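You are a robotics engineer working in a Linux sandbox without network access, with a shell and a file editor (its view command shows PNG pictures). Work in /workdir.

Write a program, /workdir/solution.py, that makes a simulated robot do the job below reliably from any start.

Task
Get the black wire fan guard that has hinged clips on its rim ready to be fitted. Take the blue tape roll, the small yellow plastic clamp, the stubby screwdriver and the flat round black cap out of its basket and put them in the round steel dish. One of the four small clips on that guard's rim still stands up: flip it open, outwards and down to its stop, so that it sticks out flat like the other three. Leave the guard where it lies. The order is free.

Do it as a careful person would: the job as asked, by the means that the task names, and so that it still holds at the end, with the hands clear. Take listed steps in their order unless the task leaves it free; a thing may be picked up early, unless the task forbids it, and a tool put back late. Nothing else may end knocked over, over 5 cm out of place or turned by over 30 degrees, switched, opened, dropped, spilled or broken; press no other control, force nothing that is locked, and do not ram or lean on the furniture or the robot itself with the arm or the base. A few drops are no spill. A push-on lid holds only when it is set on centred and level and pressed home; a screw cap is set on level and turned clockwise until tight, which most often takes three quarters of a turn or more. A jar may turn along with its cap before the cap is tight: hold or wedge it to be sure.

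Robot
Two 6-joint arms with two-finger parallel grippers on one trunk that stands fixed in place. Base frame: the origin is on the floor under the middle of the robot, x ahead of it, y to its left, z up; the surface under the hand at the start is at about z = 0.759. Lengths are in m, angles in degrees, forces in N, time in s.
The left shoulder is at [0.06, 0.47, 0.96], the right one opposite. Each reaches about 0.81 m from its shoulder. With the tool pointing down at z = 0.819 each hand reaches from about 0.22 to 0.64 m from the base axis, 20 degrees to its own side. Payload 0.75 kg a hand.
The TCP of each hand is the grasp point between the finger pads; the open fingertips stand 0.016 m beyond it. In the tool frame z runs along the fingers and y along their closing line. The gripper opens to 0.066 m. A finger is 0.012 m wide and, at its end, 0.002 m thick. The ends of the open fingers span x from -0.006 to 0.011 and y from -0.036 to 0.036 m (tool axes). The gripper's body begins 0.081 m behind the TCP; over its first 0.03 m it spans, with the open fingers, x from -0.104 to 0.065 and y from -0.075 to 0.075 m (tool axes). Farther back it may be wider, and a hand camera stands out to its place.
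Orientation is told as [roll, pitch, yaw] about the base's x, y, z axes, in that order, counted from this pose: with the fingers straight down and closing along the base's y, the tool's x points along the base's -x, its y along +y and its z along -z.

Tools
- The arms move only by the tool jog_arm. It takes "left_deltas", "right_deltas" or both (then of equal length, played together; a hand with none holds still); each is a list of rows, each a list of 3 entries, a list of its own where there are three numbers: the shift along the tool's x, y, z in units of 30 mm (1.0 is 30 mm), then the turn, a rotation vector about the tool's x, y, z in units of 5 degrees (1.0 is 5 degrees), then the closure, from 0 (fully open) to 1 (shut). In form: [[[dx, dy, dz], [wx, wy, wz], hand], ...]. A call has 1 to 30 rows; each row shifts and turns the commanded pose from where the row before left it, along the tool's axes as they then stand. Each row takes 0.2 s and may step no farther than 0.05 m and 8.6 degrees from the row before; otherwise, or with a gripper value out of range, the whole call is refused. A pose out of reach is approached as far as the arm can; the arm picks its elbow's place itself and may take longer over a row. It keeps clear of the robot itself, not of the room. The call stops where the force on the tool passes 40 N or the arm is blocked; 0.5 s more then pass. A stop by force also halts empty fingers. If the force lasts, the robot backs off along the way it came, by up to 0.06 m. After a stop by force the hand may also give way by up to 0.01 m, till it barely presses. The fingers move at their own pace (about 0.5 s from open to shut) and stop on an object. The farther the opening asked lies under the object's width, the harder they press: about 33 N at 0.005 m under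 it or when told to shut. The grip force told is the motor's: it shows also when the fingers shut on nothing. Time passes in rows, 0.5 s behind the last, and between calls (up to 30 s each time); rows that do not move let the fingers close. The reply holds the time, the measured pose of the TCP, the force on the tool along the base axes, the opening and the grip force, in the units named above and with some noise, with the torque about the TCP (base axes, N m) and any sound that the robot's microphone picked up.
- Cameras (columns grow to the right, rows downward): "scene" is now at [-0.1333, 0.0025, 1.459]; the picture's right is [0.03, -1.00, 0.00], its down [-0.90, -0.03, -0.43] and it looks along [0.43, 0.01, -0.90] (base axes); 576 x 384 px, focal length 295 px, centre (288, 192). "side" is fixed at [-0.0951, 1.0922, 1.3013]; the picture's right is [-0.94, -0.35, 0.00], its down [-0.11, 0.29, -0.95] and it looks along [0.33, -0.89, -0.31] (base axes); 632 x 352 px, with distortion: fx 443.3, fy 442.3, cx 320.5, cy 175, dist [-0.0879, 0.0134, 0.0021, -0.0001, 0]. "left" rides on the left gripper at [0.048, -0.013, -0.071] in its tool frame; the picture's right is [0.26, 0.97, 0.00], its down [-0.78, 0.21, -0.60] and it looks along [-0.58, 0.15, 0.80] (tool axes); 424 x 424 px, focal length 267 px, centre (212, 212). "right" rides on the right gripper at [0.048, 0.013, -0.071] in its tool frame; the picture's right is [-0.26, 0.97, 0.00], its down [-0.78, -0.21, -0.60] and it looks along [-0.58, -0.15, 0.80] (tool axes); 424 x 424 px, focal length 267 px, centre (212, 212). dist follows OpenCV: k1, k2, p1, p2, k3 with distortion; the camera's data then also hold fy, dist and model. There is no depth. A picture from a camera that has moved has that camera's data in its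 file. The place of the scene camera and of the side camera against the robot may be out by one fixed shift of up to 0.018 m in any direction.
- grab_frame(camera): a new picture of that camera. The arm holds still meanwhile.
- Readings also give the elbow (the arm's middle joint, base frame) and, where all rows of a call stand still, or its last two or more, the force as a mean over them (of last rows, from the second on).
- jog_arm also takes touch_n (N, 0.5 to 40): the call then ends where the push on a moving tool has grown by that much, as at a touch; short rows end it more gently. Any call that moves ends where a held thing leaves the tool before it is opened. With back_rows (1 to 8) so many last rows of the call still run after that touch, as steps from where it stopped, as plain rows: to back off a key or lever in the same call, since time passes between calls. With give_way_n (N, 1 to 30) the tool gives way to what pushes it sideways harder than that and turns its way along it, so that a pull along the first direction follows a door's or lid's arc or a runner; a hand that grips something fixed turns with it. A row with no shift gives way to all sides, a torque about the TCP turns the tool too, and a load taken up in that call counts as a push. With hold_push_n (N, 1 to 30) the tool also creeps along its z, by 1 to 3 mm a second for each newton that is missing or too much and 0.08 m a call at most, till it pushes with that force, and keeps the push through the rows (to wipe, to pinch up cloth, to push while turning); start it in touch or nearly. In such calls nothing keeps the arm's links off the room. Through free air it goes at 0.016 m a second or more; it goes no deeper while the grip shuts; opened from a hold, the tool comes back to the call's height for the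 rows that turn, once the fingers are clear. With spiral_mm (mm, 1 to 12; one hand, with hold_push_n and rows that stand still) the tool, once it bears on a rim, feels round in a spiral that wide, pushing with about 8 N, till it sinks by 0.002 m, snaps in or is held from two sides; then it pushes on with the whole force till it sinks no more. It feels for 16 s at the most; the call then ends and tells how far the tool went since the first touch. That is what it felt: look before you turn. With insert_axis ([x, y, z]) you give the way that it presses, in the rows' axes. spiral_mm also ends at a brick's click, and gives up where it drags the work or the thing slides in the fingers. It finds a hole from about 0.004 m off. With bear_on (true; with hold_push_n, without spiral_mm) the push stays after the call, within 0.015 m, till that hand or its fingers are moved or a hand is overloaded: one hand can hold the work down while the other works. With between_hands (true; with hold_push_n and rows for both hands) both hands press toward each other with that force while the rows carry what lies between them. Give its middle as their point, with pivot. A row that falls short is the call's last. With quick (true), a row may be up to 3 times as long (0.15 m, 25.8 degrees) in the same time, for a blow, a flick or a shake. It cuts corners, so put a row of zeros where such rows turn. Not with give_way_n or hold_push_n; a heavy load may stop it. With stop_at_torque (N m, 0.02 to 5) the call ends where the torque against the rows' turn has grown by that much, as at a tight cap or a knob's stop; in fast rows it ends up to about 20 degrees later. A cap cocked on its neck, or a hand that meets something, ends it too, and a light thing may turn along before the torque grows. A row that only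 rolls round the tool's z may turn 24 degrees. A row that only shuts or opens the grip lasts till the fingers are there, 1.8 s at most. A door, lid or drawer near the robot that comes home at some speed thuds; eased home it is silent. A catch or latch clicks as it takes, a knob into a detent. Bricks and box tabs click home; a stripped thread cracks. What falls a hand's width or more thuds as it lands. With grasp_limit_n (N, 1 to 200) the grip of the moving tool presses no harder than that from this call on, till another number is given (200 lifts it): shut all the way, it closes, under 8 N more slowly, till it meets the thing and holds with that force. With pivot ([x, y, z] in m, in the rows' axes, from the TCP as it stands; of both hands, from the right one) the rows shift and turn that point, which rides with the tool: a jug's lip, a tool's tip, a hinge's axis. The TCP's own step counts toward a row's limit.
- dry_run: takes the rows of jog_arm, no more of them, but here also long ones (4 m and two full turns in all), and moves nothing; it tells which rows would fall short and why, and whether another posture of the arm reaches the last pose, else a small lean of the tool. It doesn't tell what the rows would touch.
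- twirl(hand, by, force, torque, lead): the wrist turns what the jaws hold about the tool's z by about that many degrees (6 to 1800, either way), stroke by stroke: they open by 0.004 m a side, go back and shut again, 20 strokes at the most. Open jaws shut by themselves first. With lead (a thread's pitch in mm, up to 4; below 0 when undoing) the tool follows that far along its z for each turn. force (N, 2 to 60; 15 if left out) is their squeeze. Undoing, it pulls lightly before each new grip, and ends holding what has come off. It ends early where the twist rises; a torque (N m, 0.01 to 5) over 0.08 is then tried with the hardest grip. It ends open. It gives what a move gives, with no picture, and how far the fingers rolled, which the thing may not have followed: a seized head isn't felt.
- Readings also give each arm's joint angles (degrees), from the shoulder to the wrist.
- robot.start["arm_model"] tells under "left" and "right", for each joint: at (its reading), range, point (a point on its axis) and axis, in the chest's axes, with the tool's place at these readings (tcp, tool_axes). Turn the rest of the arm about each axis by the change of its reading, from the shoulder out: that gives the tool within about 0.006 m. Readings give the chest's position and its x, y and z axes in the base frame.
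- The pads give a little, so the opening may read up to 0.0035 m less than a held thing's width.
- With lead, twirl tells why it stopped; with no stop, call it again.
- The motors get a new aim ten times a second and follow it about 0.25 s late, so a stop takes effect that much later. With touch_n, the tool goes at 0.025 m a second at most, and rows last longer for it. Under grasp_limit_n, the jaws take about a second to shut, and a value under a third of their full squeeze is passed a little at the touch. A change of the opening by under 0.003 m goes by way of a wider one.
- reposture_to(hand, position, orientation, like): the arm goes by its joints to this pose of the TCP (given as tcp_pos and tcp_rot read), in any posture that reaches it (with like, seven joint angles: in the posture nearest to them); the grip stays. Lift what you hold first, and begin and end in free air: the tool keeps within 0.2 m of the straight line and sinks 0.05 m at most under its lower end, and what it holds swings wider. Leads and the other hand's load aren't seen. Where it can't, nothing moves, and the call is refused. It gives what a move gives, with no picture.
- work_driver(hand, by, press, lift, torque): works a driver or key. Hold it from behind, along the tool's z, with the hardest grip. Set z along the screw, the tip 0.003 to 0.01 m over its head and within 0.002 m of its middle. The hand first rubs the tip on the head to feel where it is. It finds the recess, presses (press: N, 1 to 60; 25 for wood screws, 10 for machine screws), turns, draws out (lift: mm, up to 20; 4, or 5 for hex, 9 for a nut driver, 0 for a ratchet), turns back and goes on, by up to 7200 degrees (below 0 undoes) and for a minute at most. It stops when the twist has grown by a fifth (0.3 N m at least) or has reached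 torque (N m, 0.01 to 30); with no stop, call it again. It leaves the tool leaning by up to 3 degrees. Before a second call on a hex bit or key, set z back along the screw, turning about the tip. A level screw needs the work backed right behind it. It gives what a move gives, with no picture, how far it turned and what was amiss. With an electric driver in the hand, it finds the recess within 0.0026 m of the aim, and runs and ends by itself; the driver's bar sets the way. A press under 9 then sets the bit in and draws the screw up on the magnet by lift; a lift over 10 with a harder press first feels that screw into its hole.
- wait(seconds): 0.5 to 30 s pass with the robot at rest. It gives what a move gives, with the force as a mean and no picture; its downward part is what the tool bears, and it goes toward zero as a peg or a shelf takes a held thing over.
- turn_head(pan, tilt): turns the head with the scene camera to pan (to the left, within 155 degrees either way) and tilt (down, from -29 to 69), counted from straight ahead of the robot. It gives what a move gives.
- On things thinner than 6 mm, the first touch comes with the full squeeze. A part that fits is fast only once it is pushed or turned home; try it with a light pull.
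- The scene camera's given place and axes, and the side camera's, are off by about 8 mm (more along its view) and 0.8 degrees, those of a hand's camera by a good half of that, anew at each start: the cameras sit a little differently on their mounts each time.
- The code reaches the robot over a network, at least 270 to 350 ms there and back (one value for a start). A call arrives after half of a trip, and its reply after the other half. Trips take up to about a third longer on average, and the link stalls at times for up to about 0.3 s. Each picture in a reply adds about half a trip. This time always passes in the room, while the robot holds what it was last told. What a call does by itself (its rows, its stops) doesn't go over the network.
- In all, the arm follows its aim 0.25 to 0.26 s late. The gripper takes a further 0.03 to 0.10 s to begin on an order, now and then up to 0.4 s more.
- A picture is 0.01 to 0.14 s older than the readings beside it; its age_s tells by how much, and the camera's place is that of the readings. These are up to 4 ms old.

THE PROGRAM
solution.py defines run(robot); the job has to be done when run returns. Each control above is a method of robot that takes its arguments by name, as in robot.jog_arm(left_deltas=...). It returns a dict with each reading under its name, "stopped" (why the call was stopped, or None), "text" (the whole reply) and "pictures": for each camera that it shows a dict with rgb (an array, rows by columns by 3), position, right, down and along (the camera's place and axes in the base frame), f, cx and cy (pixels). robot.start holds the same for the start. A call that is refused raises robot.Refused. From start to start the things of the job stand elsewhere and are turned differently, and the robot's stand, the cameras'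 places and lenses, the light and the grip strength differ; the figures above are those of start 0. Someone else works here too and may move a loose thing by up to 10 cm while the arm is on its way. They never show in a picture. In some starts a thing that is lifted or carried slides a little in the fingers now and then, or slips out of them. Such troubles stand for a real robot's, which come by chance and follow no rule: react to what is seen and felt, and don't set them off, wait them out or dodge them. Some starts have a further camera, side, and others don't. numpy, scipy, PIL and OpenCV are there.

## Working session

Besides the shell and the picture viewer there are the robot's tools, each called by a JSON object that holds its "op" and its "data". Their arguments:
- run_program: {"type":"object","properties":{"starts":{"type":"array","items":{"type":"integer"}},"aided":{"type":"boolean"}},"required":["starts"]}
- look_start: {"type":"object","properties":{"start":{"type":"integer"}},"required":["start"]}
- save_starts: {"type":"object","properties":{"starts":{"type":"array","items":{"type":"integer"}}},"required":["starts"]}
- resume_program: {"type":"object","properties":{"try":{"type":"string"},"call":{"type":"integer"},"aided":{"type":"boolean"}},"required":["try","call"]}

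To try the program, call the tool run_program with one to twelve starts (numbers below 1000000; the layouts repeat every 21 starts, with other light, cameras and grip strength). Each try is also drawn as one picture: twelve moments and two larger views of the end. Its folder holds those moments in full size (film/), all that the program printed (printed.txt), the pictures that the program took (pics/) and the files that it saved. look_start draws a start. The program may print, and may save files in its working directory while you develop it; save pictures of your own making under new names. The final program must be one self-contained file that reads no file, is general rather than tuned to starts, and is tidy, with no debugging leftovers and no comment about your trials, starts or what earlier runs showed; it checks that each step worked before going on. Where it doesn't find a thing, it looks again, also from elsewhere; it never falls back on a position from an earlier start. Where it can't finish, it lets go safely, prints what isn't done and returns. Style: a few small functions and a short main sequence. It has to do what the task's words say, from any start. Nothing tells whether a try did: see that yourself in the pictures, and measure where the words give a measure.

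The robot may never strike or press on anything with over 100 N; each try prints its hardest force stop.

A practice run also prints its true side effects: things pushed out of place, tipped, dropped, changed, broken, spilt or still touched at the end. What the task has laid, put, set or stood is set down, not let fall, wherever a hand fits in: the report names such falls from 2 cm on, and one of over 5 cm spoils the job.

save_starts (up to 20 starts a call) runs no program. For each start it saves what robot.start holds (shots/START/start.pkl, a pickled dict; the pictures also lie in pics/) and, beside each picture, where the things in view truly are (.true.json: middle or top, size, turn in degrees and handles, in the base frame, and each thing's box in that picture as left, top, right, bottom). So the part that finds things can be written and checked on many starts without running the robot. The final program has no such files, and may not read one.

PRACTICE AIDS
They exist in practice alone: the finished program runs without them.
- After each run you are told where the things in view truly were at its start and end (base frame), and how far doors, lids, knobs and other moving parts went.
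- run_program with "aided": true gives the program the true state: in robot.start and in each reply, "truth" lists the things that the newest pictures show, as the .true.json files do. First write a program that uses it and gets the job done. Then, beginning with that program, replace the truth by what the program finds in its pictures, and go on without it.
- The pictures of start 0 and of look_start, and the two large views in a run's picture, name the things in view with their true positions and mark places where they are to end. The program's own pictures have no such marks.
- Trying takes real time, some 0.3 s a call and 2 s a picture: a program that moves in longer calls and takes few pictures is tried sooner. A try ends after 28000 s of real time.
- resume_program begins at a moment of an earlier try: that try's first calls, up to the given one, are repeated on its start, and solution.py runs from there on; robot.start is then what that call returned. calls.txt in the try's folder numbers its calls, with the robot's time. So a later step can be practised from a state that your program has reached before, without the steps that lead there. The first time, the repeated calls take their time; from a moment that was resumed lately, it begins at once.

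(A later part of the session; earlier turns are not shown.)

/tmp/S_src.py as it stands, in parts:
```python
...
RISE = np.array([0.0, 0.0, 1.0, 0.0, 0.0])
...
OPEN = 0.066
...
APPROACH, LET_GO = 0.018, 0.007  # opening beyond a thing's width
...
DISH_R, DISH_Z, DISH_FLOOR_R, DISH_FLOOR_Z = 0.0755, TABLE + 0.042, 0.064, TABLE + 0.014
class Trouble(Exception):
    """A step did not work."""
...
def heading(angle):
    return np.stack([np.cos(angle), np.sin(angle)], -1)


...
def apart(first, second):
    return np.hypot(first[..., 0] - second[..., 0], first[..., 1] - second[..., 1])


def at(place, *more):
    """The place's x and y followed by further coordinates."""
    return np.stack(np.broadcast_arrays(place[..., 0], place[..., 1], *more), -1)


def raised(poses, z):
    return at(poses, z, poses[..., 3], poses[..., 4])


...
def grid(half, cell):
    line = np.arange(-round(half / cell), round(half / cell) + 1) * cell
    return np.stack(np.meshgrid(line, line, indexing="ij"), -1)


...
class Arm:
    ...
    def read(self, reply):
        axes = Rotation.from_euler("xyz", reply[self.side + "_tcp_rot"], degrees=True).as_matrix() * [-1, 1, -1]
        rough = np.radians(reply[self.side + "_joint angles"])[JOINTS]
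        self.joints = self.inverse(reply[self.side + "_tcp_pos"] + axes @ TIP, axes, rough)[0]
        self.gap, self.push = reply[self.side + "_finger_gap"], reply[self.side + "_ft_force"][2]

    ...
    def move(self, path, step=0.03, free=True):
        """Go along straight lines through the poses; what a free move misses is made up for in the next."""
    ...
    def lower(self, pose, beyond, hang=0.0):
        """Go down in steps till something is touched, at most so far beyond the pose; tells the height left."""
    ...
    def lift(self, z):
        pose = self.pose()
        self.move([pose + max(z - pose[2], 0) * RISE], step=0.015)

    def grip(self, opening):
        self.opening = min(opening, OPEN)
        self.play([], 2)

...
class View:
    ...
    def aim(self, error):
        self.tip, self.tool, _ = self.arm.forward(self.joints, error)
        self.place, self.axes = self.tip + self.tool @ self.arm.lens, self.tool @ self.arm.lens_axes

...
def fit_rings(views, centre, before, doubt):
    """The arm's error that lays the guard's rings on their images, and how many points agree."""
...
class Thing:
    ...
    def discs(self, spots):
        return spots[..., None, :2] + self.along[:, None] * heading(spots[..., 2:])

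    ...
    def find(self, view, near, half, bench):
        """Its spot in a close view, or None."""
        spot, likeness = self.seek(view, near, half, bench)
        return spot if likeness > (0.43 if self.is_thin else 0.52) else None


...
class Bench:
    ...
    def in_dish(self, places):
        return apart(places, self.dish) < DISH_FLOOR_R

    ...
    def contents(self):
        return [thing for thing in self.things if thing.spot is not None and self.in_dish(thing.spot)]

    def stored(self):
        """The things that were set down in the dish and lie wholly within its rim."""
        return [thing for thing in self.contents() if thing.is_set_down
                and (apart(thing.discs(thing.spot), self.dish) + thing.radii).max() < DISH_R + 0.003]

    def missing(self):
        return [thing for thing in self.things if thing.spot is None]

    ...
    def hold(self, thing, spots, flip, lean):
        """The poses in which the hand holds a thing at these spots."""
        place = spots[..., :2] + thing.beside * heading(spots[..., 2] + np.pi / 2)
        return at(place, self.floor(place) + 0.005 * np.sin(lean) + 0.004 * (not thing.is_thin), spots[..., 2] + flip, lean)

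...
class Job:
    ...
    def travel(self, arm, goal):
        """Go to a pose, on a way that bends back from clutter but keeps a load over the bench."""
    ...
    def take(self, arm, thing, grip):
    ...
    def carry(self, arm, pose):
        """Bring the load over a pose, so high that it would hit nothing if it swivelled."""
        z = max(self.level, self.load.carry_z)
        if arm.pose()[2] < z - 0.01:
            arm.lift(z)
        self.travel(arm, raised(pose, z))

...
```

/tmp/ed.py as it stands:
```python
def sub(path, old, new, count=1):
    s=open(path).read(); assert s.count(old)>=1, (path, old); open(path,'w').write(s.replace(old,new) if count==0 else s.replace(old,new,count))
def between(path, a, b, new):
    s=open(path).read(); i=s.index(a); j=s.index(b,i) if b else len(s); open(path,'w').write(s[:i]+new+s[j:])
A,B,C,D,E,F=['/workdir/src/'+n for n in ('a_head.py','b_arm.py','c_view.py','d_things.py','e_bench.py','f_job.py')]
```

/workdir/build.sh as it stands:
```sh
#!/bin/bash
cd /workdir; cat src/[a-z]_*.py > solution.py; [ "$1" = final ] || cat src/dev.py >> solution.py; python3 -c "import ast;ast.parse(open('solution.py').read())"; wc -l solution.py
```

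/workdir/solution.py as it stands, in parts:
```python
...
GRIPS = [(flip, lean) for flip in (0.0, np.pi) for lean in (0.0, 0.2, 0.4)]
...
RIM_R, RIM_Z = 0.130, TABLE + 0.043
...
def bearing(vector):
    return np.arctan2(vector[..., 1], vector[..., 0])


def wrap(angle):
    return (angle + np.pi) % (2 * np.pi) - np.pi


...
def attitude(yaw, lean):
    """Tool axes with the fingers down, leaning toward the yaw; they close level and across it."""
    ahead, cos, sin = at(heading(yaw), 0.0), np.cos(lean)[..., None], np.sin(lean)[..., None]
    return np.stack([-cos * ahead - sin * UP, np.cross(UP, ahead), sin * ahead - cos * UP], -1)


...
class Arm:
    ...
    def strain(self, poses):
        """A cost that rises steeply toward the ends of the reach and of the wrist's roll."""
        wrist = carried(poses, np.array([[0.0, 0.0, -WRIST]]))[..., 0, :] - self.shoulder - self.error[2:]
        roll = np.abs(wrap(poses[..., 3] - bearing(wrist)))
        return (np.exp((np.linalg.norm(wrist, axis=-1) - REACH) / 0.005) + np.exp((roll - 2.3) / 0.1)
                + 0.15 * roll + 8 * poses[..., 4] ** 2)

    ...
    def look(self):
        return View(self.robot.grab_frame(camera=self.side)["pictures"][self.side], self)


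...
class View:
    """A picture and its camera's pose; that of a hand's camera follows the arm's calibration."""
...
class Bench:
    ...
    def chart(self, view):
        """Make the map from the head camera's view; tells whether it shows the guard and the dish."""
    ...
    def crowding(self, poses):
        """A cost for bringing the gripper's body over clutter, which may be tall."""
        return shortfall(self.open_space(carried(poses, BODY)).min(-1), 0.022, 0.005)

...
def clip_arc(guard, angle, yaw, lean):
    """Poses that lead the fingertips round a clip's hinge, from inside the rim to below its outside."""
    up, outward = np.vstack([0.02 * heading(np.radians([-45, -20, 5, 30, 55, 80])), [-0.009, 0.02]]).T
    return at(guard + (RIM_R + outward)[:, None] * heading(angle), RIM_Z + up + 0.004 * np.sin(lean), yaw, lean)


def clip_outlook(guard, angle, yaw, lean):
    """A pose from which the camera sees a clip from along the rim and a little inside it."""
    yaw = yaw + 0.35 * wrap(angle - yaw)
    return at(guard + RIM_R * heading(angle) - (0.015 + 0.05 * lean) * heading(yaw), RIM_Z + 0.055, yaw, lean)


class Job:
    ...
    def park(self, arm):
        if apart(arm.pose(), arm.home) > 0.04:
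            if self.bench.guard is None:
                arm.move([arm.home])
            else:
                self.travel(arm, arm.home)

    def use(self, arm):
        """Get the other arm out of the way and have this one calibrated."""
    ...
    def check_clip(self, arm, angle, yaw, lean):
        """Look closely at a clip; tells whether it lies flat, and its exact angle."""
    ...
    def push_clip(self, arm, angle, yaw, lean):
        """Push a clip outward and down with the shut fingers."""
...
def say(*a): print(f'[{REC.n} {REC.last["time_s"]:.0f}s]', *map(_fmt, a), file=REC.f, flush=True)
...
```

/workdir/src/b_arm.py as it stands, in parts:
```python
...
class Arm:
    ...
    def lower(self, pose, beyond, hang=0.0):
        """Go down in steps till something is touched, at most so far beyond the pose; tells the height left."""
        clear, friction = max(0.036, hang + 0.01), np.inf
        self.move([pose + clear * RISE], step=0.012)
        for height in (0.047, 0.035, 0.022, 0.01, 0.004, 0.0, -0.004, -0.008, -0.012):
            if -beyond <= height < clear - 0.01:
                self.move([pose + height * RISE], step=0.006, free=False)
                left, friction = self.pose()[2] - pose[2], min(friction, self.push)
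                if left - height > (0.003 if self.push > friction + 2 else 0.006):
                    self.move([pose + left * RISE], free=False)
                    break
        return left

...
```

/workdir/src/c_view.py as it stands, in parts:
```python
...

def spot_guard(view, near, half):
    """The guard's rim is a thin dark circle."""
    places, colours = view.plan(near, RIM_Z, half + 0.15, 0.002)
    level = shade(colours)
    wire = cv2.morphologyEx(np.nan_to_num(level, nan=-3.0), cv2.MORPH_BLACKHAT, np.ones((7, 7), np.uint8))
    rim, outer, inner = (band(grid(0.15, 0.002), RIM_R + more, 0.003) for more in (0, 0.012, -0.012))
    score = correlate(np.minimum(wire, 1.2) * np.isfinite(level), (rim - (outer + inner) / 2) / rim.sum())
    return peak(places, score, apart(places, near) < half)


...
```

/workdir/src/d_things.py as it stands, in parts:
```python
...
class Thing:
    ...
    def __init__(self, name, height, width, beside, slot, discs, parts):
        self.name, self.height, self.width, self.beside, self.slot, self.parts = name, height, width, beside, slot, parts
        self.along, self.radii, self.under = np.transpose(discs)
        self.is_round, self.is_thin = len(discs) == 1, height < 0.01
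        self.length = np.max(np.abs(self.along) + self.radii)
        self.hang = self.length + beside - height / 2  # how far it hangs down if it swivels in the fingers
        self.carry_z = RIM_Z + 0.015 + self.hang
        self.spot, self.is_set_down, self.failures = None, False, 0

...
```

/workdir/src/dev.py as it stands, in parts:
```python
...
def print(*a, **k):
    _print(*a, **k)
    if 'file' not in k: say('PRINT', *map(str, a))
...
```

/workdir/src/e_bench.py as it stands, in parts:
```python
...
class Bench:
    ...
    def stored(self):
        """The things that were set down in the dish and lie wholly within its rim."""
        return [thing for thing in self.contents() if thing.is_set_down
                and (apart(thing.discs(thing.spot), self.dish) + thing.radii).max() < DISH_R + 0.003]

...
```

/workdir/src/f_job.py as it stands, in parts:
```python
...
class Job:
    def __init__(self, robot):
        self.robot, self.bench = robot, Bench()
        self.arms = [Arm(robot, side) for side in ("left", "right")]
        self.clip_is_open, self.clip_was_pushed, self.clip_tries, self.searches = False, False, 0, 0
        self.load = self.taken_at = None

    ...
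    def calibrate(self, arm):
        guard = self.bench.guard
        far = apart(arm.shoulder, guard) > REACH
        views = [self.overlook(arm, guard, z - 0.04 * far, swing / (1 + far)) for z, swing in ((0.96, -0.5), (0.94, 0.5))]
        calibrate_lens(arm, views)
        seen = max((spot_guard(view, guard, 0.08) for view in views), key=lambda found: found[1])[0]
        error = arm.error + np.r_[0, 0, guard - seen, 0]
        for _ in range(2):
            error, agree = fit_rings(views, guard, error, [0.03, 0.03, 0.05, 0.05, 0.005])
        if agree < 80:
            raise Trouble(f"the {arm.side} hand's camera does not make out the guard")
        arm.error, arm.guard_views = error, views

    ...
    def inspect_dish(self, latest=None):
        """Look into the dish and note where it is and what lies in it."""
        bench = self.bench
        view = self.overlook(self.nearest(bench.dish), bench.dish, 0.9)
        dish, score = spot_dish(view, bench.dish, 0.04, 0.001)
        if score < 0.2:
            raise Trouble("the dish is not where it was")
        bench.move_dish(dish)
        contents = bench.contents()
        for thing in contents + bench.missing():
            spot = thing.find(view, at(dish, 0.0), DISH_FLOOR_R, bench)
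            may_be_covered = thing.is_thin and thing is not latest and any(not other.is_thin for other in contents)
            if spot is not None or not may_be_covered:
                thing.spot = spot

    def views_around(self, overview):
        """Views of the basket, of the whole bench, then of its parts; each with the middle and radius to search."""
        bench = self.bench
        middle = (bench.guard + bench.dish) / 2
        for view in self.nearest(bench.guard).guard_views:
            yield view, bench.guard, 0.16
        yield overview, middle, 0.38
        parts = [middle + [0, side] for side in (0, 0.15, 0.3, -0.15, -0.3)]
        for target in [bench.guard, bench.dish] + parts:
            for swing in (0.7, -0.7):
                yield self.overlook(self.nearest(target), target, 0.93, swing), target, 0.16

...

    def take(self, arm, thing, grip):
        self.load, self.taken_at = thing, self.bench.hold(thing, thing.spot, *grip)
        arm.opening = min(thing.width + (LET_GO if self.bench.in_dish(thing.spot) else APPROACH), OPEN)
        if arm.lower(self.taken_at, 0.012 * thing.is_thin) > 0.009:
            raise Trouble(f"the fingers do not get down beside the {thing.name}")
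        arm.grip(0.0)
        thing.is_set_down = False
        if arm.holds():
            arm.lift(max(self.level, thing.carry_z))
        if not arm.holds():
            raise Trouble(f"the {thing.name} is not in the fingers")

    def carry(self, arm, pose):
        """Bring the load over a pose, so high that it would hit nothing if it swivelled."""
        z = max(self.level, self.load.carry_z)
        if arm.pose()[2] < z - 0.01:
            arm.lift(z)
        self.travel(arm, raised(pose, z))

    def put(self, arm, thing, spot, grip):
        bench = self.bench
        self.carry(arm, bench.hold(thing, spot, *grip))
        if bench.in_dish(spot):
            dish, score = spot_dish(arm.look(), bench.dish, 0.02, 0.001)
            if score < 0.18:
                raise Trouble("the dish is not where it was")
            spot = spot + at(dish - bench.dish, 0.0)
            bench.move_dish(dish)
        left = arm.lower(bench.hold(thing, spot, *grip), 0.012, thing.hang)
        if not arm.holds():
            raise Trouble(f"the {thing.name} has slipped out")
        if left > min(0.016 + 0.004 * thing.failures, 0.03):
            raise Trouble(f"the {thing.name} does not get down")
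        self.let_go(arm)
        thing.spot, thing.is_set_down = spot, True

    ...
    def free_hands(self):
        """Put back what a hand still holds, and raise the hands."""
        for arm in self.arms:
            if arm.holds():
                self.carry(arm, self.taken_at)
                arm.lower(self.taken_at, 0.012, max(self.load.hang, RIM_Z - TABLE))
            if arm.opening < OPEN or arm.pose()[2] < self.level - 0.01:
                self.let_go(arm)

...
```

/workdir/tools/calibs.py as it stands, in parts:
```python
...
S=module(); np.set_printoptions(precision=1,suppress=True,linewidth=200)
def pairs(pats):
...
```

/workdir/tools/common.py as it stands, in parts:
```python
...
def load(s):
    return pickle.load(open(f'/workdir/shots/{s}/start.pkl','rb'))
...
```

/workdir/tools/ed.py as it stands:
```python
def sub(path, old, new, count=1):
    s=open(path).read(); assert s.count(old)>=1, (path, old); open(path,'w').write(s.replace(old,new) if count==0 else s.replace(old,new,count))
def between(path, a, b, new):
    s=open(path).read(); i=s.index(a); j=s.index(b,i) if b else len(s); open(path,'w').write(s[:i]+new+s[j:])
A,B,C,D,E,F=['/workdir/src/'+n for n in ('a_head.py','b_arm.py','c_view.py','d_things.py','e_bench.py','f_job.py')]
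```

```bash
cd /workdir && python3 - <<'X'
exec(open('/workdir/tools/ed.py').read())
# calibration: coarse search
sub(C,'''def spot_guard(view, near, half):''','''def calibrate_wrist(views, guard):
    """The arm's error, and how many points agree: the wrist offsets that make the rim roundest are refined."""
    guesses = []
    for offsets in grid(0.18, 0.06).reshape(-1, 2):
        for view in views:
            view.aim(np.r_[offsets, 0, 0, 0])
        places, scores = zip(*(spot_guard(view, guard, 0.1) for view in views))
        guesses.append((sum(scores), np.r_[offsets, guard - places[np.argmax(scores)], 0]))
    fits = []
    for _, error in sorted(guesses, key=lambda guess: guess[0])[-3:]:
        for _ in range(2):
            error, agree = fit_rings(views, guard, error, [0.03, 0.03, 0.05, 0.05, 0.005])
        fits.append((error, agree))
    return max(fits, key=lambda fit: fit[1])


def spot_guard(view, near, half):''')
between(F,'        seen = max((spot_guard','            raise Trouble(f"the {arm.side} hand','''        error, agree = calibrate_wrist(views, guard)
        if agree < 200:
''')
# hang
sub(D,'''        self.hang = self.length + beside - height / 2  # how far it hangs down if it swivels in the fingers
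''','''        self.hang = self.length + beside  # how far it hangs down if it swivels at the fingertips
''')
sub(B,"max(0.036, hang + 0.01), np.inf","max(0.036, hang + 0.004), np.inf")
sub(B,"for height in (0.047, 0.035,","for height in (0.059, 0.047, 0.035,")
# stored
sub(E,'''"""The things that were set down in the dish and lie wholly within its rim."""
        return [thing for thing in self.contents() if thing.is_set_down
                and (apart(thing.discs(thing.spot), self.dish) + thing.radii).max() < DISH_R + 0.003]''','''"""The things that were set down in the dish and don't stick out over its rim."""
        return [thing for thing in self.contents()
                if thing.is_set_down and apart(thing.discs(thing.spot), self.dish).max() < DISH_R]''')
between(F,'        contents = bench.contents()','    def views_around','''        covered = any(not thing.is_thin for thing in bench.contents())
        for thing in bench.contents() + bench.missing():
            if not (covered and thing.is_thin and thing in bench.stored() and thing is not latest):
                thing.spot = thing.find(view, at(dish, 0.0), DISH_FLOOR_R, bench)

''')
sub(F,'"""Look into the dish and note where it is and what lies in it."""','"""Look into the dish and note where it is and what lies in it; thin things may be covered."""')
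# laying down
sub(F,'''    def put(self, arm, thing, spot, grip):''','''    def set_down(self, arm, spot, grip):
        """Lower the load onto a spot and tell the height left. A long one that stands on its tip is laid flat."""
        thing, pose = self.load, self.bench.hold(self.load, spot, *grip)
        left = arm.lower(pose, 0.012, thing.hang)
        if left < 0.025 or thing.is_round or thing.is_thin:
            return left
        length = max(thing.length, left + 0.012)
        pitches = np.linspace(np.arcsin((left + 0.012) / length), 0.4, 6)
        path = pose + at(np.outer(length * (1 - np.cos(pitches)), heading(spot[2])), length * np.sin(pitches) - 0.016, 0, 0)
        arm.move([arm.pose() + 0.015 * RISE, path[0] + 0.02 * RISE], step=0.012)
        arm.move(path, step=0.005, free=False)
        return arm.lower(pose, 0.012)

    def put(self, arm, thing, spot, grip):''')
sub(F,"        left = arm.lower(bench.hold(thing, spot, *grip), 0.012, thing.hang)\n","        left = self.set_down(arm, spot, grip)\n")
between(F,'    def take(','        arm.grip(0.0)','''    def take(self, arm, thing, grip):
        self.load, self.taken_from = thing, (thing.spot, grip)
        arm.opening = min(thing.width + (LET_GO if self.bench.in_dish(thing.spot) else APPROACH), OPEN)
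        if arm.lower(self.bench.hold(thing, thing.spot, *grip), 0.012 * thing.is_thin) > 0.009:
            raise Trouble(f"the fingers do not get down beside the {thing.name}")
''')
sub(F,"self.load = self.taken_at = None","self.load = self.taken_from = None")
between(F,'    def carry(','    def set_down','''    def carry(self, arm, spot, grip):
        """Bring the load over a spot, so high that it would hit nothing if it swivelled."""
        z = max(self.level, self.load.carry_z)
        if arm.pose()[2] < z - 0.01:
            arm.lift(z)
        self.travel(arm, raised(self.bench.hold(self.load, spot, *grip), z))

''')
sub(F,"self.carry(arm, bench.hold(thing, spot, *grip))","self.carry(arm, spot, grip)")
between(F,'                self.carry(arm, self.taken_at)','            if arm.opening < OPEN','''                self.carry(arm, *self.taken_from)
                self.set_down(arm, *self.taken_from)
''')
X
export OMP_NUM_THREADS=1; cat > /tmp/t.py <<'X'
import sys; sys.path.insert(0,'/workdir/tools')
from calibs import *
for run,c,arm,V,guard,T in pairs(['013_start*','010_start[1347]','010_start1[0-5]']):
    t0=time.time(); err,ag=S.calibrate_wrist(V,guard); print(run[-7:],c[0],ag,np.degrees(err[:2]),err[2:]*1e3,round(time.time()-t0,1),end=' | ' if c=='right' else '\n',flush=True)
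X
python3 /tmp/t.py
```

```text
_start0 r 382 [-0.4 -0.4] [ 17.8 -21.3   3.8] 3.0 | _start0 l 423 [0.7 2.7] [22.1 -7.9  0.1] 2.8
start12 r 534 [ 2.9 -1.6] [11.5 10.8  3.3] 2.4 | start12 l 439 [ 3.4 -1.4] [ 6.8 33.4  2.2] 2.6
start16 r 407 [1.  3.1] [ 17.  -18.6   5.5] 3.4 | start16 l 409 [ 2.  -0.4] [-6.2  3.9  0.6] 3.1
start17 r 537 [ 3.4 -0.7] [ 2.  -8.6  3.1] 2.8 | start17 l 397 [-1.6 -1.7] [-17.7  -6.    1.8] 3.2
start18 r 441 [ 1.8 -0.2] [  5.7 -29.5  -0.2] 2.7 | start18 l 339 [-2.   0.8] [ -5.6 -31.9  -0.2] 2.9
start19 r 461 [-4.1 -1.3] [-9.5 11.6 -1.1] 2.6 | start19 l 463 [1.  0.4] [4.1 8.  0.5] 2.3
_start2 r 352 [ 1.8 -1.3] [10.9  6.8  6.1] 3.8 | _start2 l 359 [5.5 0. ] [11.3 22.7  6.2] 3.7
start20 r 450 [-8.5  1.9] [-23.8  29.6  -3.6] 3.2 | start20 l 423 [-0.2 -3.5] [-16.1   4.    1.3] 3.3
_start5 r 372 [-1.  -3.5] [-36.2  10.   -4.3] 3.8 | _start5 l 388 [ 1.1 -1.6] [-12.3  16.3   0.3] 3.2
_start6 r 401 [ 1.4 -1.6] [  3.2 -13.4   3.1] 3.7 | _start6 l 289 [2.7 0.3] [26.7 -2.1  0.4] 3.9
_start8 r 409 [-0.4 -0.6] [-6.8  5.1 -1.4] 3.4 | _start8 l 395 [ 2.9 -0.7] [ 6.1 23.9  1.4] 3.1
_start9 r 489 [-0.3 -0.8] [-9.6 -1.1 -2.2] 2.8 | _start9 l 480 [ 0.2 -1.2] [-13.5   2.3   1.5] 2.7
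_start1 r 495 [ 1.4 -1.3] [12.2  2.4  5.6] 2.2 | _start1 l 428 [-0.7 -1.4] [-1.2 11.3  0. ] 2.6
_start3 r 454 [0.4 1. ] [19.8 10.5  0.5] 2.1 | _start3 l 411 [2.4 0.7] [18.8 25.6 -0.9] 1.9
_start4 r 452 [ 3.1 -0.5] [21.8 10.5  1.9] 3.1 | _start4 l 284 [-1.4  0. ] [9.4 1.5 2.6] 3.7
_start7 r 386 [-0.2 -1.2] [4.7 0.9 1.4] 2.7 | _start7 l 408 [2.3 0.4] [17.6 16.4  0.9] 2.5
start10 r 368 [-0.1 -0.8] [ 1.7 -0.4 -2.5] 3.5 | start10 l 444 [ 2.6 -1.3] [17.1  9.3  2.8] 2.5
start11 r 404 [ 3.7 -1.6] [6.8 3.3 4.1] 3.7 | start11 l 337 [ 0.6 -1.1] [11.8 17.9  0.1] 3.3
start13 r 363 [0.2 1.3] [-4.7 -6.3  1.2] 3.7 | start13 l 445 [-0.1  0.8] [ 9.6 -7.7  0.7] 2.6
start14 r 296 [-4.1  0.3] [-22.4  -2.7   0.6] 3.2 | start14 l 460 [1.8 1. ] [-10.5  -8.5   1.1] 3.0
start15 r 367 [0.8 0.3] [41.6  6.   0.1] 3.3 | start15 l 272 [-2.3 -0.6] [15.3  0.3  0.8] 2.8
```

```bash
cd /workdir && cat > src/exp4.py <<'X'

def _run(robot):
    job = Job(robot); bench = job.bench
    for arm in job.arms: job.park(arm)
    robot.turn_head(pan=0, tilt=58)
    bench.chart(View(robot.grab_frame(camera="scene")["pictures"]["scene"]))
    guard, angle = bench.guard, bench.clips[0]
    ways = [(angle + np.pi / 2 + flip, lean) for flip, lean in GRIPS]
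    poses = {way: np.vstack([clip_arc(guard, angle, *way), clip_outlook(guard, angle, *way)]) for way in ways}
    costs = {(arm, *way): (arm.strain(poses[way]) + bench.crowding(poses[way])).max() for arm in job.arms for way in ways}
    arm, yaw, lean = min(costs, key=costs.get); say('WAY', arm, np.degrees(wrap(yaw - angle)), lean, min(costs.values()))
    job.use(arm)
    def candidate_views():
        for back, inside, up in ((0.058, 0.02, 0.055), (0.09, 0.005, 0.055), (0.09, 0.02, 0.055), (0.09, 0.035, 0.055), (0.12, 0.01, 0.055), (0.12, 0.03, 0.055), (0.12, 0.05, 0.055)):
            sight = back * heading(yaw) + inside * heading(angle)
            turned = bearing(sight) + np.arctan2(arm.lens[1], arm.lens[0])
            pose = at(guard + RIM_R * heading(angle) - sight, RIM_Z + up, turned, lean)
            pose[:2] -= (attitude(*pose[3:]) @ arm.lens)[:2]
            say('CAND', back, inside, arm.strain(pose), bench.crowding(pose))
            job.travel(arm, pose); arm.look()
    candidate_views()
    _, exact = job.check_clip(arm, angle, yaw, lean)
    job.push_clip(arm, angle if abs(exact - angle) > 0.06 else exact, yaw, lean)
    candidate_views()
X
./build.sh && cat src/exp4.py >> solution.py
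```

```text
1084 solution.py
```

{"op": "run_program", "data": {"starts": [6,4,18,12,8,27], "aided": true}}

```text
start 6: the program ran to its end; ended at 64 s after 42 calls; force stops 0; side effects: none; picture: runs/014_start6/film.png
truly, at the start (base frame, m): base cap middle [0.4, -0.12, 0.768], turned -90.0 degrees; steel parts dish middle [0.401, -0.419, 0.78], turned 49.0 degrees; plain yoke clamp middle [0.32, -0.12, 0.767], turned -45.0 degrees; insulating tape middle [0.31, -0.04, 0.773], turned -90.0 degrees; stubby screwdriver middle [0.39, -0.04, 0.779], turned 0.0 degrees; left front guard clip middle [0.327, -0.201, 0.815], turned to 0.0 degrees (shut 0.0, open 90.0); right back guard clip middle [0.418, 0.061, 0.797], turned to 90.0 degrees (shut 0.0, open 90.0); left back guard clip middle [0.25, 0.022, 0.797], turned to 90.0 degrees (shut 0.0, open 90.0); rear fan guard middle [0.36, -0.07, 0.784], turned 0.0 degrees; long self-tapping screw middle [0.629, -0.091, 0.763], turned -154.0 degrees; motor screw middle [0.669, -0.103, 0.763], turned 93.0 degrees; worn bearing middle [0.727, 0.092, 0.763], turned -90.0 degrees; front end shield middle [0.74, 0.001, 0.772], turned -38.0 degrees
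truly, at the end (base frame, m): base cap middle [0.4, -0.121, 0.768], turned -91.0 degrees; steel parts dish middle [0.401, -0.419, 0.78], turned 49.0 degrees; plain yoke clamp middle [0.32, -0.12, 0.767], turned -45.0 degrees; insulating tape middle [0.311, -0.04, 0.773], turned -91.0 degrees; stubby screwdriver middle [0.391, -0.041, 0.779], turned -1.0 degrees; left front guard clip middle [0.325, -0.209, 0.797], turned to 90.0 degrees (shut 0.0, open 90.0); rear fan guard middle [0.361, -0.07, 0.784], turned -1.0 degrees; left back guard clip middle [0.252, 0.022, 0.797], turned to 90.0 degrees (shut 0.0, open 90.0); right back guard clip middle [0.42, 0.06, 0.797], turned to 90.0 degrees (shut 0.0, open 90.0); long self-tapping screw middle [0.629, -0.091, 0.763], turned -154.0 degrees; motor screw middle [0.669, -0.103, 0.763], turned 93.0 degrees; motor cover middle [0.6, 0.749, 0.813], turned -90.0 degrees
truly, parts that move: left front guard clip turns from 0 (shut) to 90 (open) degrees: 0 at the start, 0 to 90.1 on the way, 90 at the end; right back guard clip turns from 0 (shut) to 90 (open) degrees: 90 at the start, 90 to 90 on the way, 90 at the end; left back guard clip turns from 0 (shut) to 90 (open) degrees: 90 at the start, 90 to 90 on the way, 90 at the end; meter switch turns from 0 (shut) to 90 (open) degrees: 0 at the start, 0 to 0 on the way, 0 at the end; right front guard clip turns from 0 (shut) to 90 (open) degrees: 90 at the start, 90 to 90 on the way, 90 at the end

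start 4: the program ran to its end; ended at 65 s after 42 calls; force stops 0; side effects: none; picture: runs/014_start4/film.png
truly, at the start (base frame, m): base cap middle [0.4, 0.18, 0.768], turned -90.0 degrees; steel parts dish middle [0.29, -0.135, 0.78], turned -178.0 degrees; plain yoke clamp middle [0.32, 0.18, 0.767], turned -45.0 degrees; insulating tape middle [0.31, 0.26, 0.773], turned -90.0 degrees; stubby screwdriver middle [0.39, 0.26, 0.779], turned 0.0 degrees; left front guard clip middle [0.327, 0.099, 0.815], turned to 0.0 degrees (shut 0.0, open 90.0); right back guard clip middle [0.418, 0.361, 0.797], turned to 90.0 degrees (shut 0.0, open 90.0); left back guard clip middle [0.251, 0.322, 0.797], turned to 90.0 degrees (shut 0.0, open 90.0); rear fan guard middle [0.36, 0.23, 0.784], turned 0.0 degrees; right front guard clip middle [0.499, 0.195, 0.797], turned to 90.0 degrees (shut 0.0, open 90.0); long self-tapping screw middle [0.629, 0.209, 0.763], turned -154.0 degrees; worn bearing middle [0.727, 0.392, 0.763], turned -90.0 degrees
truly, at the end (base frame, m): base cap middle [0.401, 0.181, 0.768], turned -89.0 degrees; steel parts dish middle [0.29, -0.135, 0.78], turned -178.0 degrees; plain yoke clamp middle [0.321, 0.179, 0.767], turned -44.0 degrees; insulating tape middle [0.309, 0.259, 0.773], turned -89.0 degrees; stubby screwdriver middle [0.389, 0.261, 0.779], turned 1.0 degrees; left front guard clip middle [0.328, 0.09, 0.803], turned to 66.9 degrees (shut 0.0, open 90.0); rear fan guard middle [0.36, 0.231, 0.784], turned 1.0 degrees; left back guard clip middle [0.249, 0.32, 0.797], turned to 90.0 degrees (shut 0.0, open 90.0); right front guard clip middle [0.499, 0.198, 0.797], turned to 90.0 degrees (shut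 0.0, open 90.0); right back guard clip middle [0.416, 0.362, 0.797], turned to 90.0 degrees (shut 0.0, open 90.0); fan propeller middle [0.582, -0.601, 0.778], turned -90.0 degrees; long self-tapping screw middle [0.629, 0.209, 0.763], turned -154.0 degrees; motor screw middle [0.669, 0.197, 0.763], turned 93.0 degrees; meter switch middle [0.616, -0.31, 0.782], turned to 0.0 degrees (shut 0.0, open 90.0)
truly, parts that move: left front guard clip turns from 0 (shut) to 90 (open) degrees: 0 at the start, 0 to 66.9 on the way, 66.9 at the end; right back guard clip turns from 0 (shut) to 90 (open) degrees: 90 at the start, 90 to 90 on the way, 90 at the end; left back guard clip turns from 0 (shut) to 90 (open) degrees: 90 at the start, 90 to 90 on the way, 90 at the end; right front guard clip turns from 0 (shut) to 90 (open) degrees: 90 at the start, 90 to 90 on the way, 90 at the end; meter switch turns from 0 (shut) to 90 (open) degrees: 0 at the start, 0 to 0 on the way, 0 at the end

start 18: the program ran to its end; ended at 81 s after 42 calls; force stops 0; side effects: none; picture: runs/014_start18/film.png
truly, at the start (base frame, m): base cap middle [0.45, 0.08, 0.768], turned -90.0 degrees; steel parts dish middle [0.358, -0.114, 0.78], turned -96.0 degrees; plain yoke clamp middle [0.37, 0.08, 0.767], turned -45.0 degrees; insulating tape middle [0.36, 0.16, 0.773], turned -90.0 degrees; stubby screwdriver middle [0.44, 0.16, 0.779], turned 0.0 degrees; left front guard clip middle [0.377, -0.001, 0.815], turned to 0.0 degrees (shut 0.0, open 90.0); left back guard clip middle [0.3, 0.222, 0.797], turned to 90.0 degrees (shut 0.0, open 90.0); right back guard clip middle [0.468, 0.261, 0.797], turned to 90.0 degrees (shut 0.0, open 90.0);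 rear fan guard middle [0.41, 0.13, 0.784], turned 0.0 degrees; right front guard clip middle [0.549, 0.095, 0.797], turned to 90.0 degrees (shut 0.0, open 90.0)
truly, at the end (base frame, m): base cap middle [0.451, 0.09, 0.768], turned -87.0 degrees; steel parts dish middle [0.358, -0.114, 0.78], turned -96.0 degrees; plain yoke clamp middle [0.371, 0.085, 0.767], turned -42.0 degrees; insulating tape middle [0.357, 0.164, 0.773], turned -87.0 degrees; stubby screwdriver middle [0.436, 0.169, 0.779], turned 3.0 degrees; left front guard clip middle [0.381, -0.004, 0.803], turned to 65.1 degrees (shut 0.0, open 90.0); rear fan guard middle [0.408, 0.138, 0.784], turned 3.0 degrees; left back guard clip middle [0.294, 0.223, 0.797], turned to 90.0 degrees (shut 0.0, open 90.0); right front guard clip middle [0.549, 0.111, 0.797], turned to 90.0 degrees (shut 0.0, open 90.0); right back guard clip middle [0.459, 0.271, 0.797], turned to 90.0 degrees (shut 0.0, open 90.0); motor screw middle [0.719, 0.097, 0.763], turned 93.0 degrees
truly, parts that move: left front guard clip turns from 0 (shut) to 90 (open) degrees: 0 at the start, 0 to 65.1 on the way, 65.1 at the end; left back guard clip turns from 0 (shut) to 90 (open) degrees: 90 at the start, 90 to 90 on the way, 90 at the end; right back guard clip turns from 0 (shut) to 90 (open) degrees: 90 at the start, 90 to 90 on the way, 90 at the end; right front guard clip turns from 0 (shut) to 90 (open) degrees: 90 at the start, 90 to 90 on the way, 90 at the end; meter switch turns from 0 (shut) to 90 (open) degrees: 0 at the start, 0 to 0 on the way, 0 at the end

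start 12: the program ran to its end; ended at 64 s after 42 calls; force stops 0; side effects: none; picture: runs/014_start12/film.png
truly, at the start (base frame, m): base cap middle [0.45, 0.18, 0.768], turned -90.0 degrees; steel parts dish middle [0.48, -0.035, 0.78], turned 47.0 degrees; plain yoke clamp middle [0.37, 0.18, 0.767], turned -45.0 degrees; insulating tape middle [0.36, 0.26, 0.773], turned -90.0 degrees; stubby screwdriver middle [0.44, 0.26, 0.779], turned 0.0 degrees; left front guard clip middle [0.377, 0.099, 0.815], turned to 0.0 degrees (shut 0.0, open 90.0); right back guard clip middle [0.468, 0.361, 0.797], turned to 90.0 degrees (shut 0.0, open 90.0); left back guard clip middle [0.3, 0.322, 0.797], turned to 90.0 degrees (shut 0.0, open 90.0); rear fan guard middle [0.41, 0.23, 0.784], turned 0.0 degrees
truly, at the end (base frame, m): base cap middle [0.448, 0.179, 0.768], turned -92.0 degrees; steel parts dish middle [0.48, -0.035, 0.78], turned 47.0 degrees; plain yoke clamp middle [0.368, 0.181, 0.767], turned -47.0 degrees; insulating tape middle [0.361, 0.262, 0.773], turned -92.0 degrees; stubby screwdriver middle [0.44, 0.26, 0.779], turned -2.0 degrees; left front guard clip middle [0.371, 0.092, 0.805], turned to 57.8 degrees (shut 0.0, open 90.0); rear fan guard middle [0.41, 0.231, 0.784], turned -2.0 degrees; left back guard clip middle [0.303, 0.326, 0.797], turned to 90.0 degrees (shut 0.0, open 90.0); right front guard clip middle [0.547, 0.192, 0.797], turned to 90.0 degrees (shut 0.0, open 90.0); long self-tapping screw middle [0.679, 0.21, 0.763], turned -154.0 degrees; fan propeller middle [0.632, -0.601, 0.778], turned -90.0 degrees; motor screw middle [0.719, 0.197, 0.763], turned 93.0 degrees
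truly, parts that move: left front guard clip turns from 0 (shut) to 90 (open) degrees: 0 at the start, 0 to 57.8 on the way, 57.8 at the end; right back guard clip turns from 0 (shut) to 90 (open) degrees: 90 at the start, 90 to 90 on the way, 90 at the end; left back guard clip turns from 0 (shut) to 90 (open) degrees: 90 at the start, 90 to 90 on the way, 90 at the end; right front guard clip turns from 0 (shut) to 90 (open) degrees: 90 at the start, 90 to 90 on the way, 90 at the end

start 8: the program ran to its end; ended at 63 s after 42 calls; force stops 0; side effects: none; picture: runs/014_start8/film.png
truly, at the start (base frame, m): base cap middle [0.4, 0.08, 0.768], turned -90.0 degrees; steel parts dish middle [0.374, -0.123, 0.78], turned -17.0 degrees; plain yoke clamp middle [0.32, 0.08, 0.767], turned -45.0 degrees; insulating tape middle [0.31, 0.16, 0.773], turned -90.0 degrees; stubby screwdriver middle [0.39, 0.16, 0.779], turned 0.0 degrees; left front guard clip middle [0.327, -0.001, 0.815], turned to 0.0 degrees (shut 0.0, open 90.0); left back guard clip middle [0.251, 0.222, 0.797], turned to 90.0 degrees (shut 0.0, open 90.0); rear fan guard middle [0.36, 0.13, 0.784], turned 0.0 degrees; right back guard clip middle [0.418, 0.261, 0.797], turned to 90.0 degrees (shut 0.0, open 90.0); right front guard clip middle [0.499, 0.095, 0.797], turned to 90.0 degrees (shut 0.0, open 90.0)
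truly, at the end (base frame, m): base cap middle [0.4, 0.08, 0.768], turned -90.0 degrees; steel parts dish middle [0.374, -0.123, 0.78], turned -17.0 degrees; plain yoke clamp middle [0.32, 0.08, 0.767], turned -45.0 degrees; insulating tape middle [0.31, 0.16, 0.773], turned -90.0 degrees; stubby screwdriver middle [0.39, 0.16, 0.779], turned 0.0 degrees; left front guard clip middle [0.327, 0.0, 0.815], turned to -0.0 degrees (shut 0.0, open 90.0); rear fan guard middle [0.36, 0.131, 0.784], turned 0.0 degrees; left back guard clip middle [0.251, 0.222, 0.797], turned to 90.0 degrees (shut 0.0, open 90.0); right front guard clip middle [0.499, 0.095, 0.797], turned to 90.0 degrees (shut 0.0, open 90.0); right back guard clip middle [0.418, 0.261, 0.797], turned to 90.0 degrees (shut 0.0, open 90.0); long self-tapping screw middle [0.629, 0.109, 0.763], turned -154.0 degrees; fan propeller middle [0.582, -0.701, 0.778], turned -90.0 degrees; meter switch middle [0.616, -0.41, 0.782], turned to 0.0 degrees (shut 0.0, open 90.0); motor screw middle [0.669, 0.097, 0.763], turned 93.0 degrees
truly, parts that move: left front guard clip turns from 0 (shut) to 90 (open) degrees: 0 at the start, 0 to 0 on the way, -0 at the end; left back guard clip turns from 0 (shut) to 90 (open) degrees: 90 at the start, 90 to 90 on the way, 90 at the end; right back guard clip turns from 0 (shut) to 90 (open) degrees: 90 at the start, 90 to 90 on the way, 90 at the end; right front guard clip turns from 0 (shut) to 90 (open) degrees: 90 at the start, 90 to 90 on the way, 90 at the end; meter switch turns from 0 (shut) to 90 (open) degrees: 0 at the start, 0 to 0 on the way, 0 at the end

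start 27: the program ran to its end; ended at 63 s after 42 calls; force stops 0; side effects: none; picture: runs/014_start27/film.png
truly, at the start (base frame, m): base cap middle [0.4, -0.12, 0.768], turned -90.0 degrees; steel parts dish middle [0.401, -0.419, 0.78], turned 49.0 degrees; plain yoke clamp middle [0.32, -0.12, 0.767], turned -45.0 degrees; insulating tape middle [0.31, -0.04, 0.773], turned -90.0 degrees; stubby screwdriver middle [0.39, -0.04, 0.779], turned 0.0 degrees; left front guard clip middle [0.327, -0.201, 0.815], turned to 0.0 degrees (shut 0.0, open 90.0); right back guard clip middle [0.418, 0.061, 0.797], turned to 90.0 degrees (shut 0.0, open 90.0); rear fan guard middle [0.36, -0.07, 0.784], turned 0.0 degrees; long self-tapping screw middle [0.629, -0.09, 0.763], turned -154.0 degrees; meter switch middle [0.616, -0.61, 0.782], turned to 0.0 degrees (shut 0.0, open 90.0); motor screw middle [0.669, -0.103, 0.763], turned 93.0 degrees; worn bearing middle [0.727, 0.092, 0.763], turned -90.0 degrees; front end shield middle [0.74, 0.001, 0.772], turned -38.0 degrees
truly, at the end (base frame, m): base cap middle [0.4, -0.12, 0.768], turned -90.0 degrees; steel parts dish middle [0.401, -0.419, 0.78], turned 49.0 degrees; plain yoke clamp middle [0.32, -0.12, 0.767], turned -45.0 degrees; insulating tape middle [0.31, -0.04, 0.773], turned -90.0 degrees; stubby screwdriver middle [0.39, -0.04, 0.779], turned 0.0 degrees; left front guard clip middle [0.325, -0.209, 0.797], turned to 90.0 degrees (shut 0.0, open 90.0); rear fan guard middle [0.36, -0.07, 0.784], turned 0.0 degrees; right back guard clip middle [0.418, 0.061, 0.797], turned to 90.0 degrees (shut 0.0, open 90.0); long self-tapping screw middle [0.629, -0.09, 0.763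], turned -154.0 degrees; motor screw middle [0.669, -0.103, 0.763], turned 93.0 degrees; motor cover middle [0.6, 0.749, 0.813], turned -90.0 degrees
truly, parts that move: left front guard clip turns from 0 (shut) to 90 (open) degrees: 0 at the start, 0 to 90 on the way, 90 at the end; right back guard clip turns from 0 (shut) to 90 (open) degrees: 90 at the start, 90 to 90 on the way, 90 at the end; meter switch turns from 0 (shut) to 90 (open) degrees: 0 at the start, 0 to 0 on the way, 0 at the end; left back guard clip turns from 0 (shut) to 90 (open) degrees: 90 at the start, 90 to 90 on the way, 90 at the end; right front guard clip turns from 0 (shut) to 90 (open) degrees: 90 at the start, 90 to 90 on the way, 90 at the end
```

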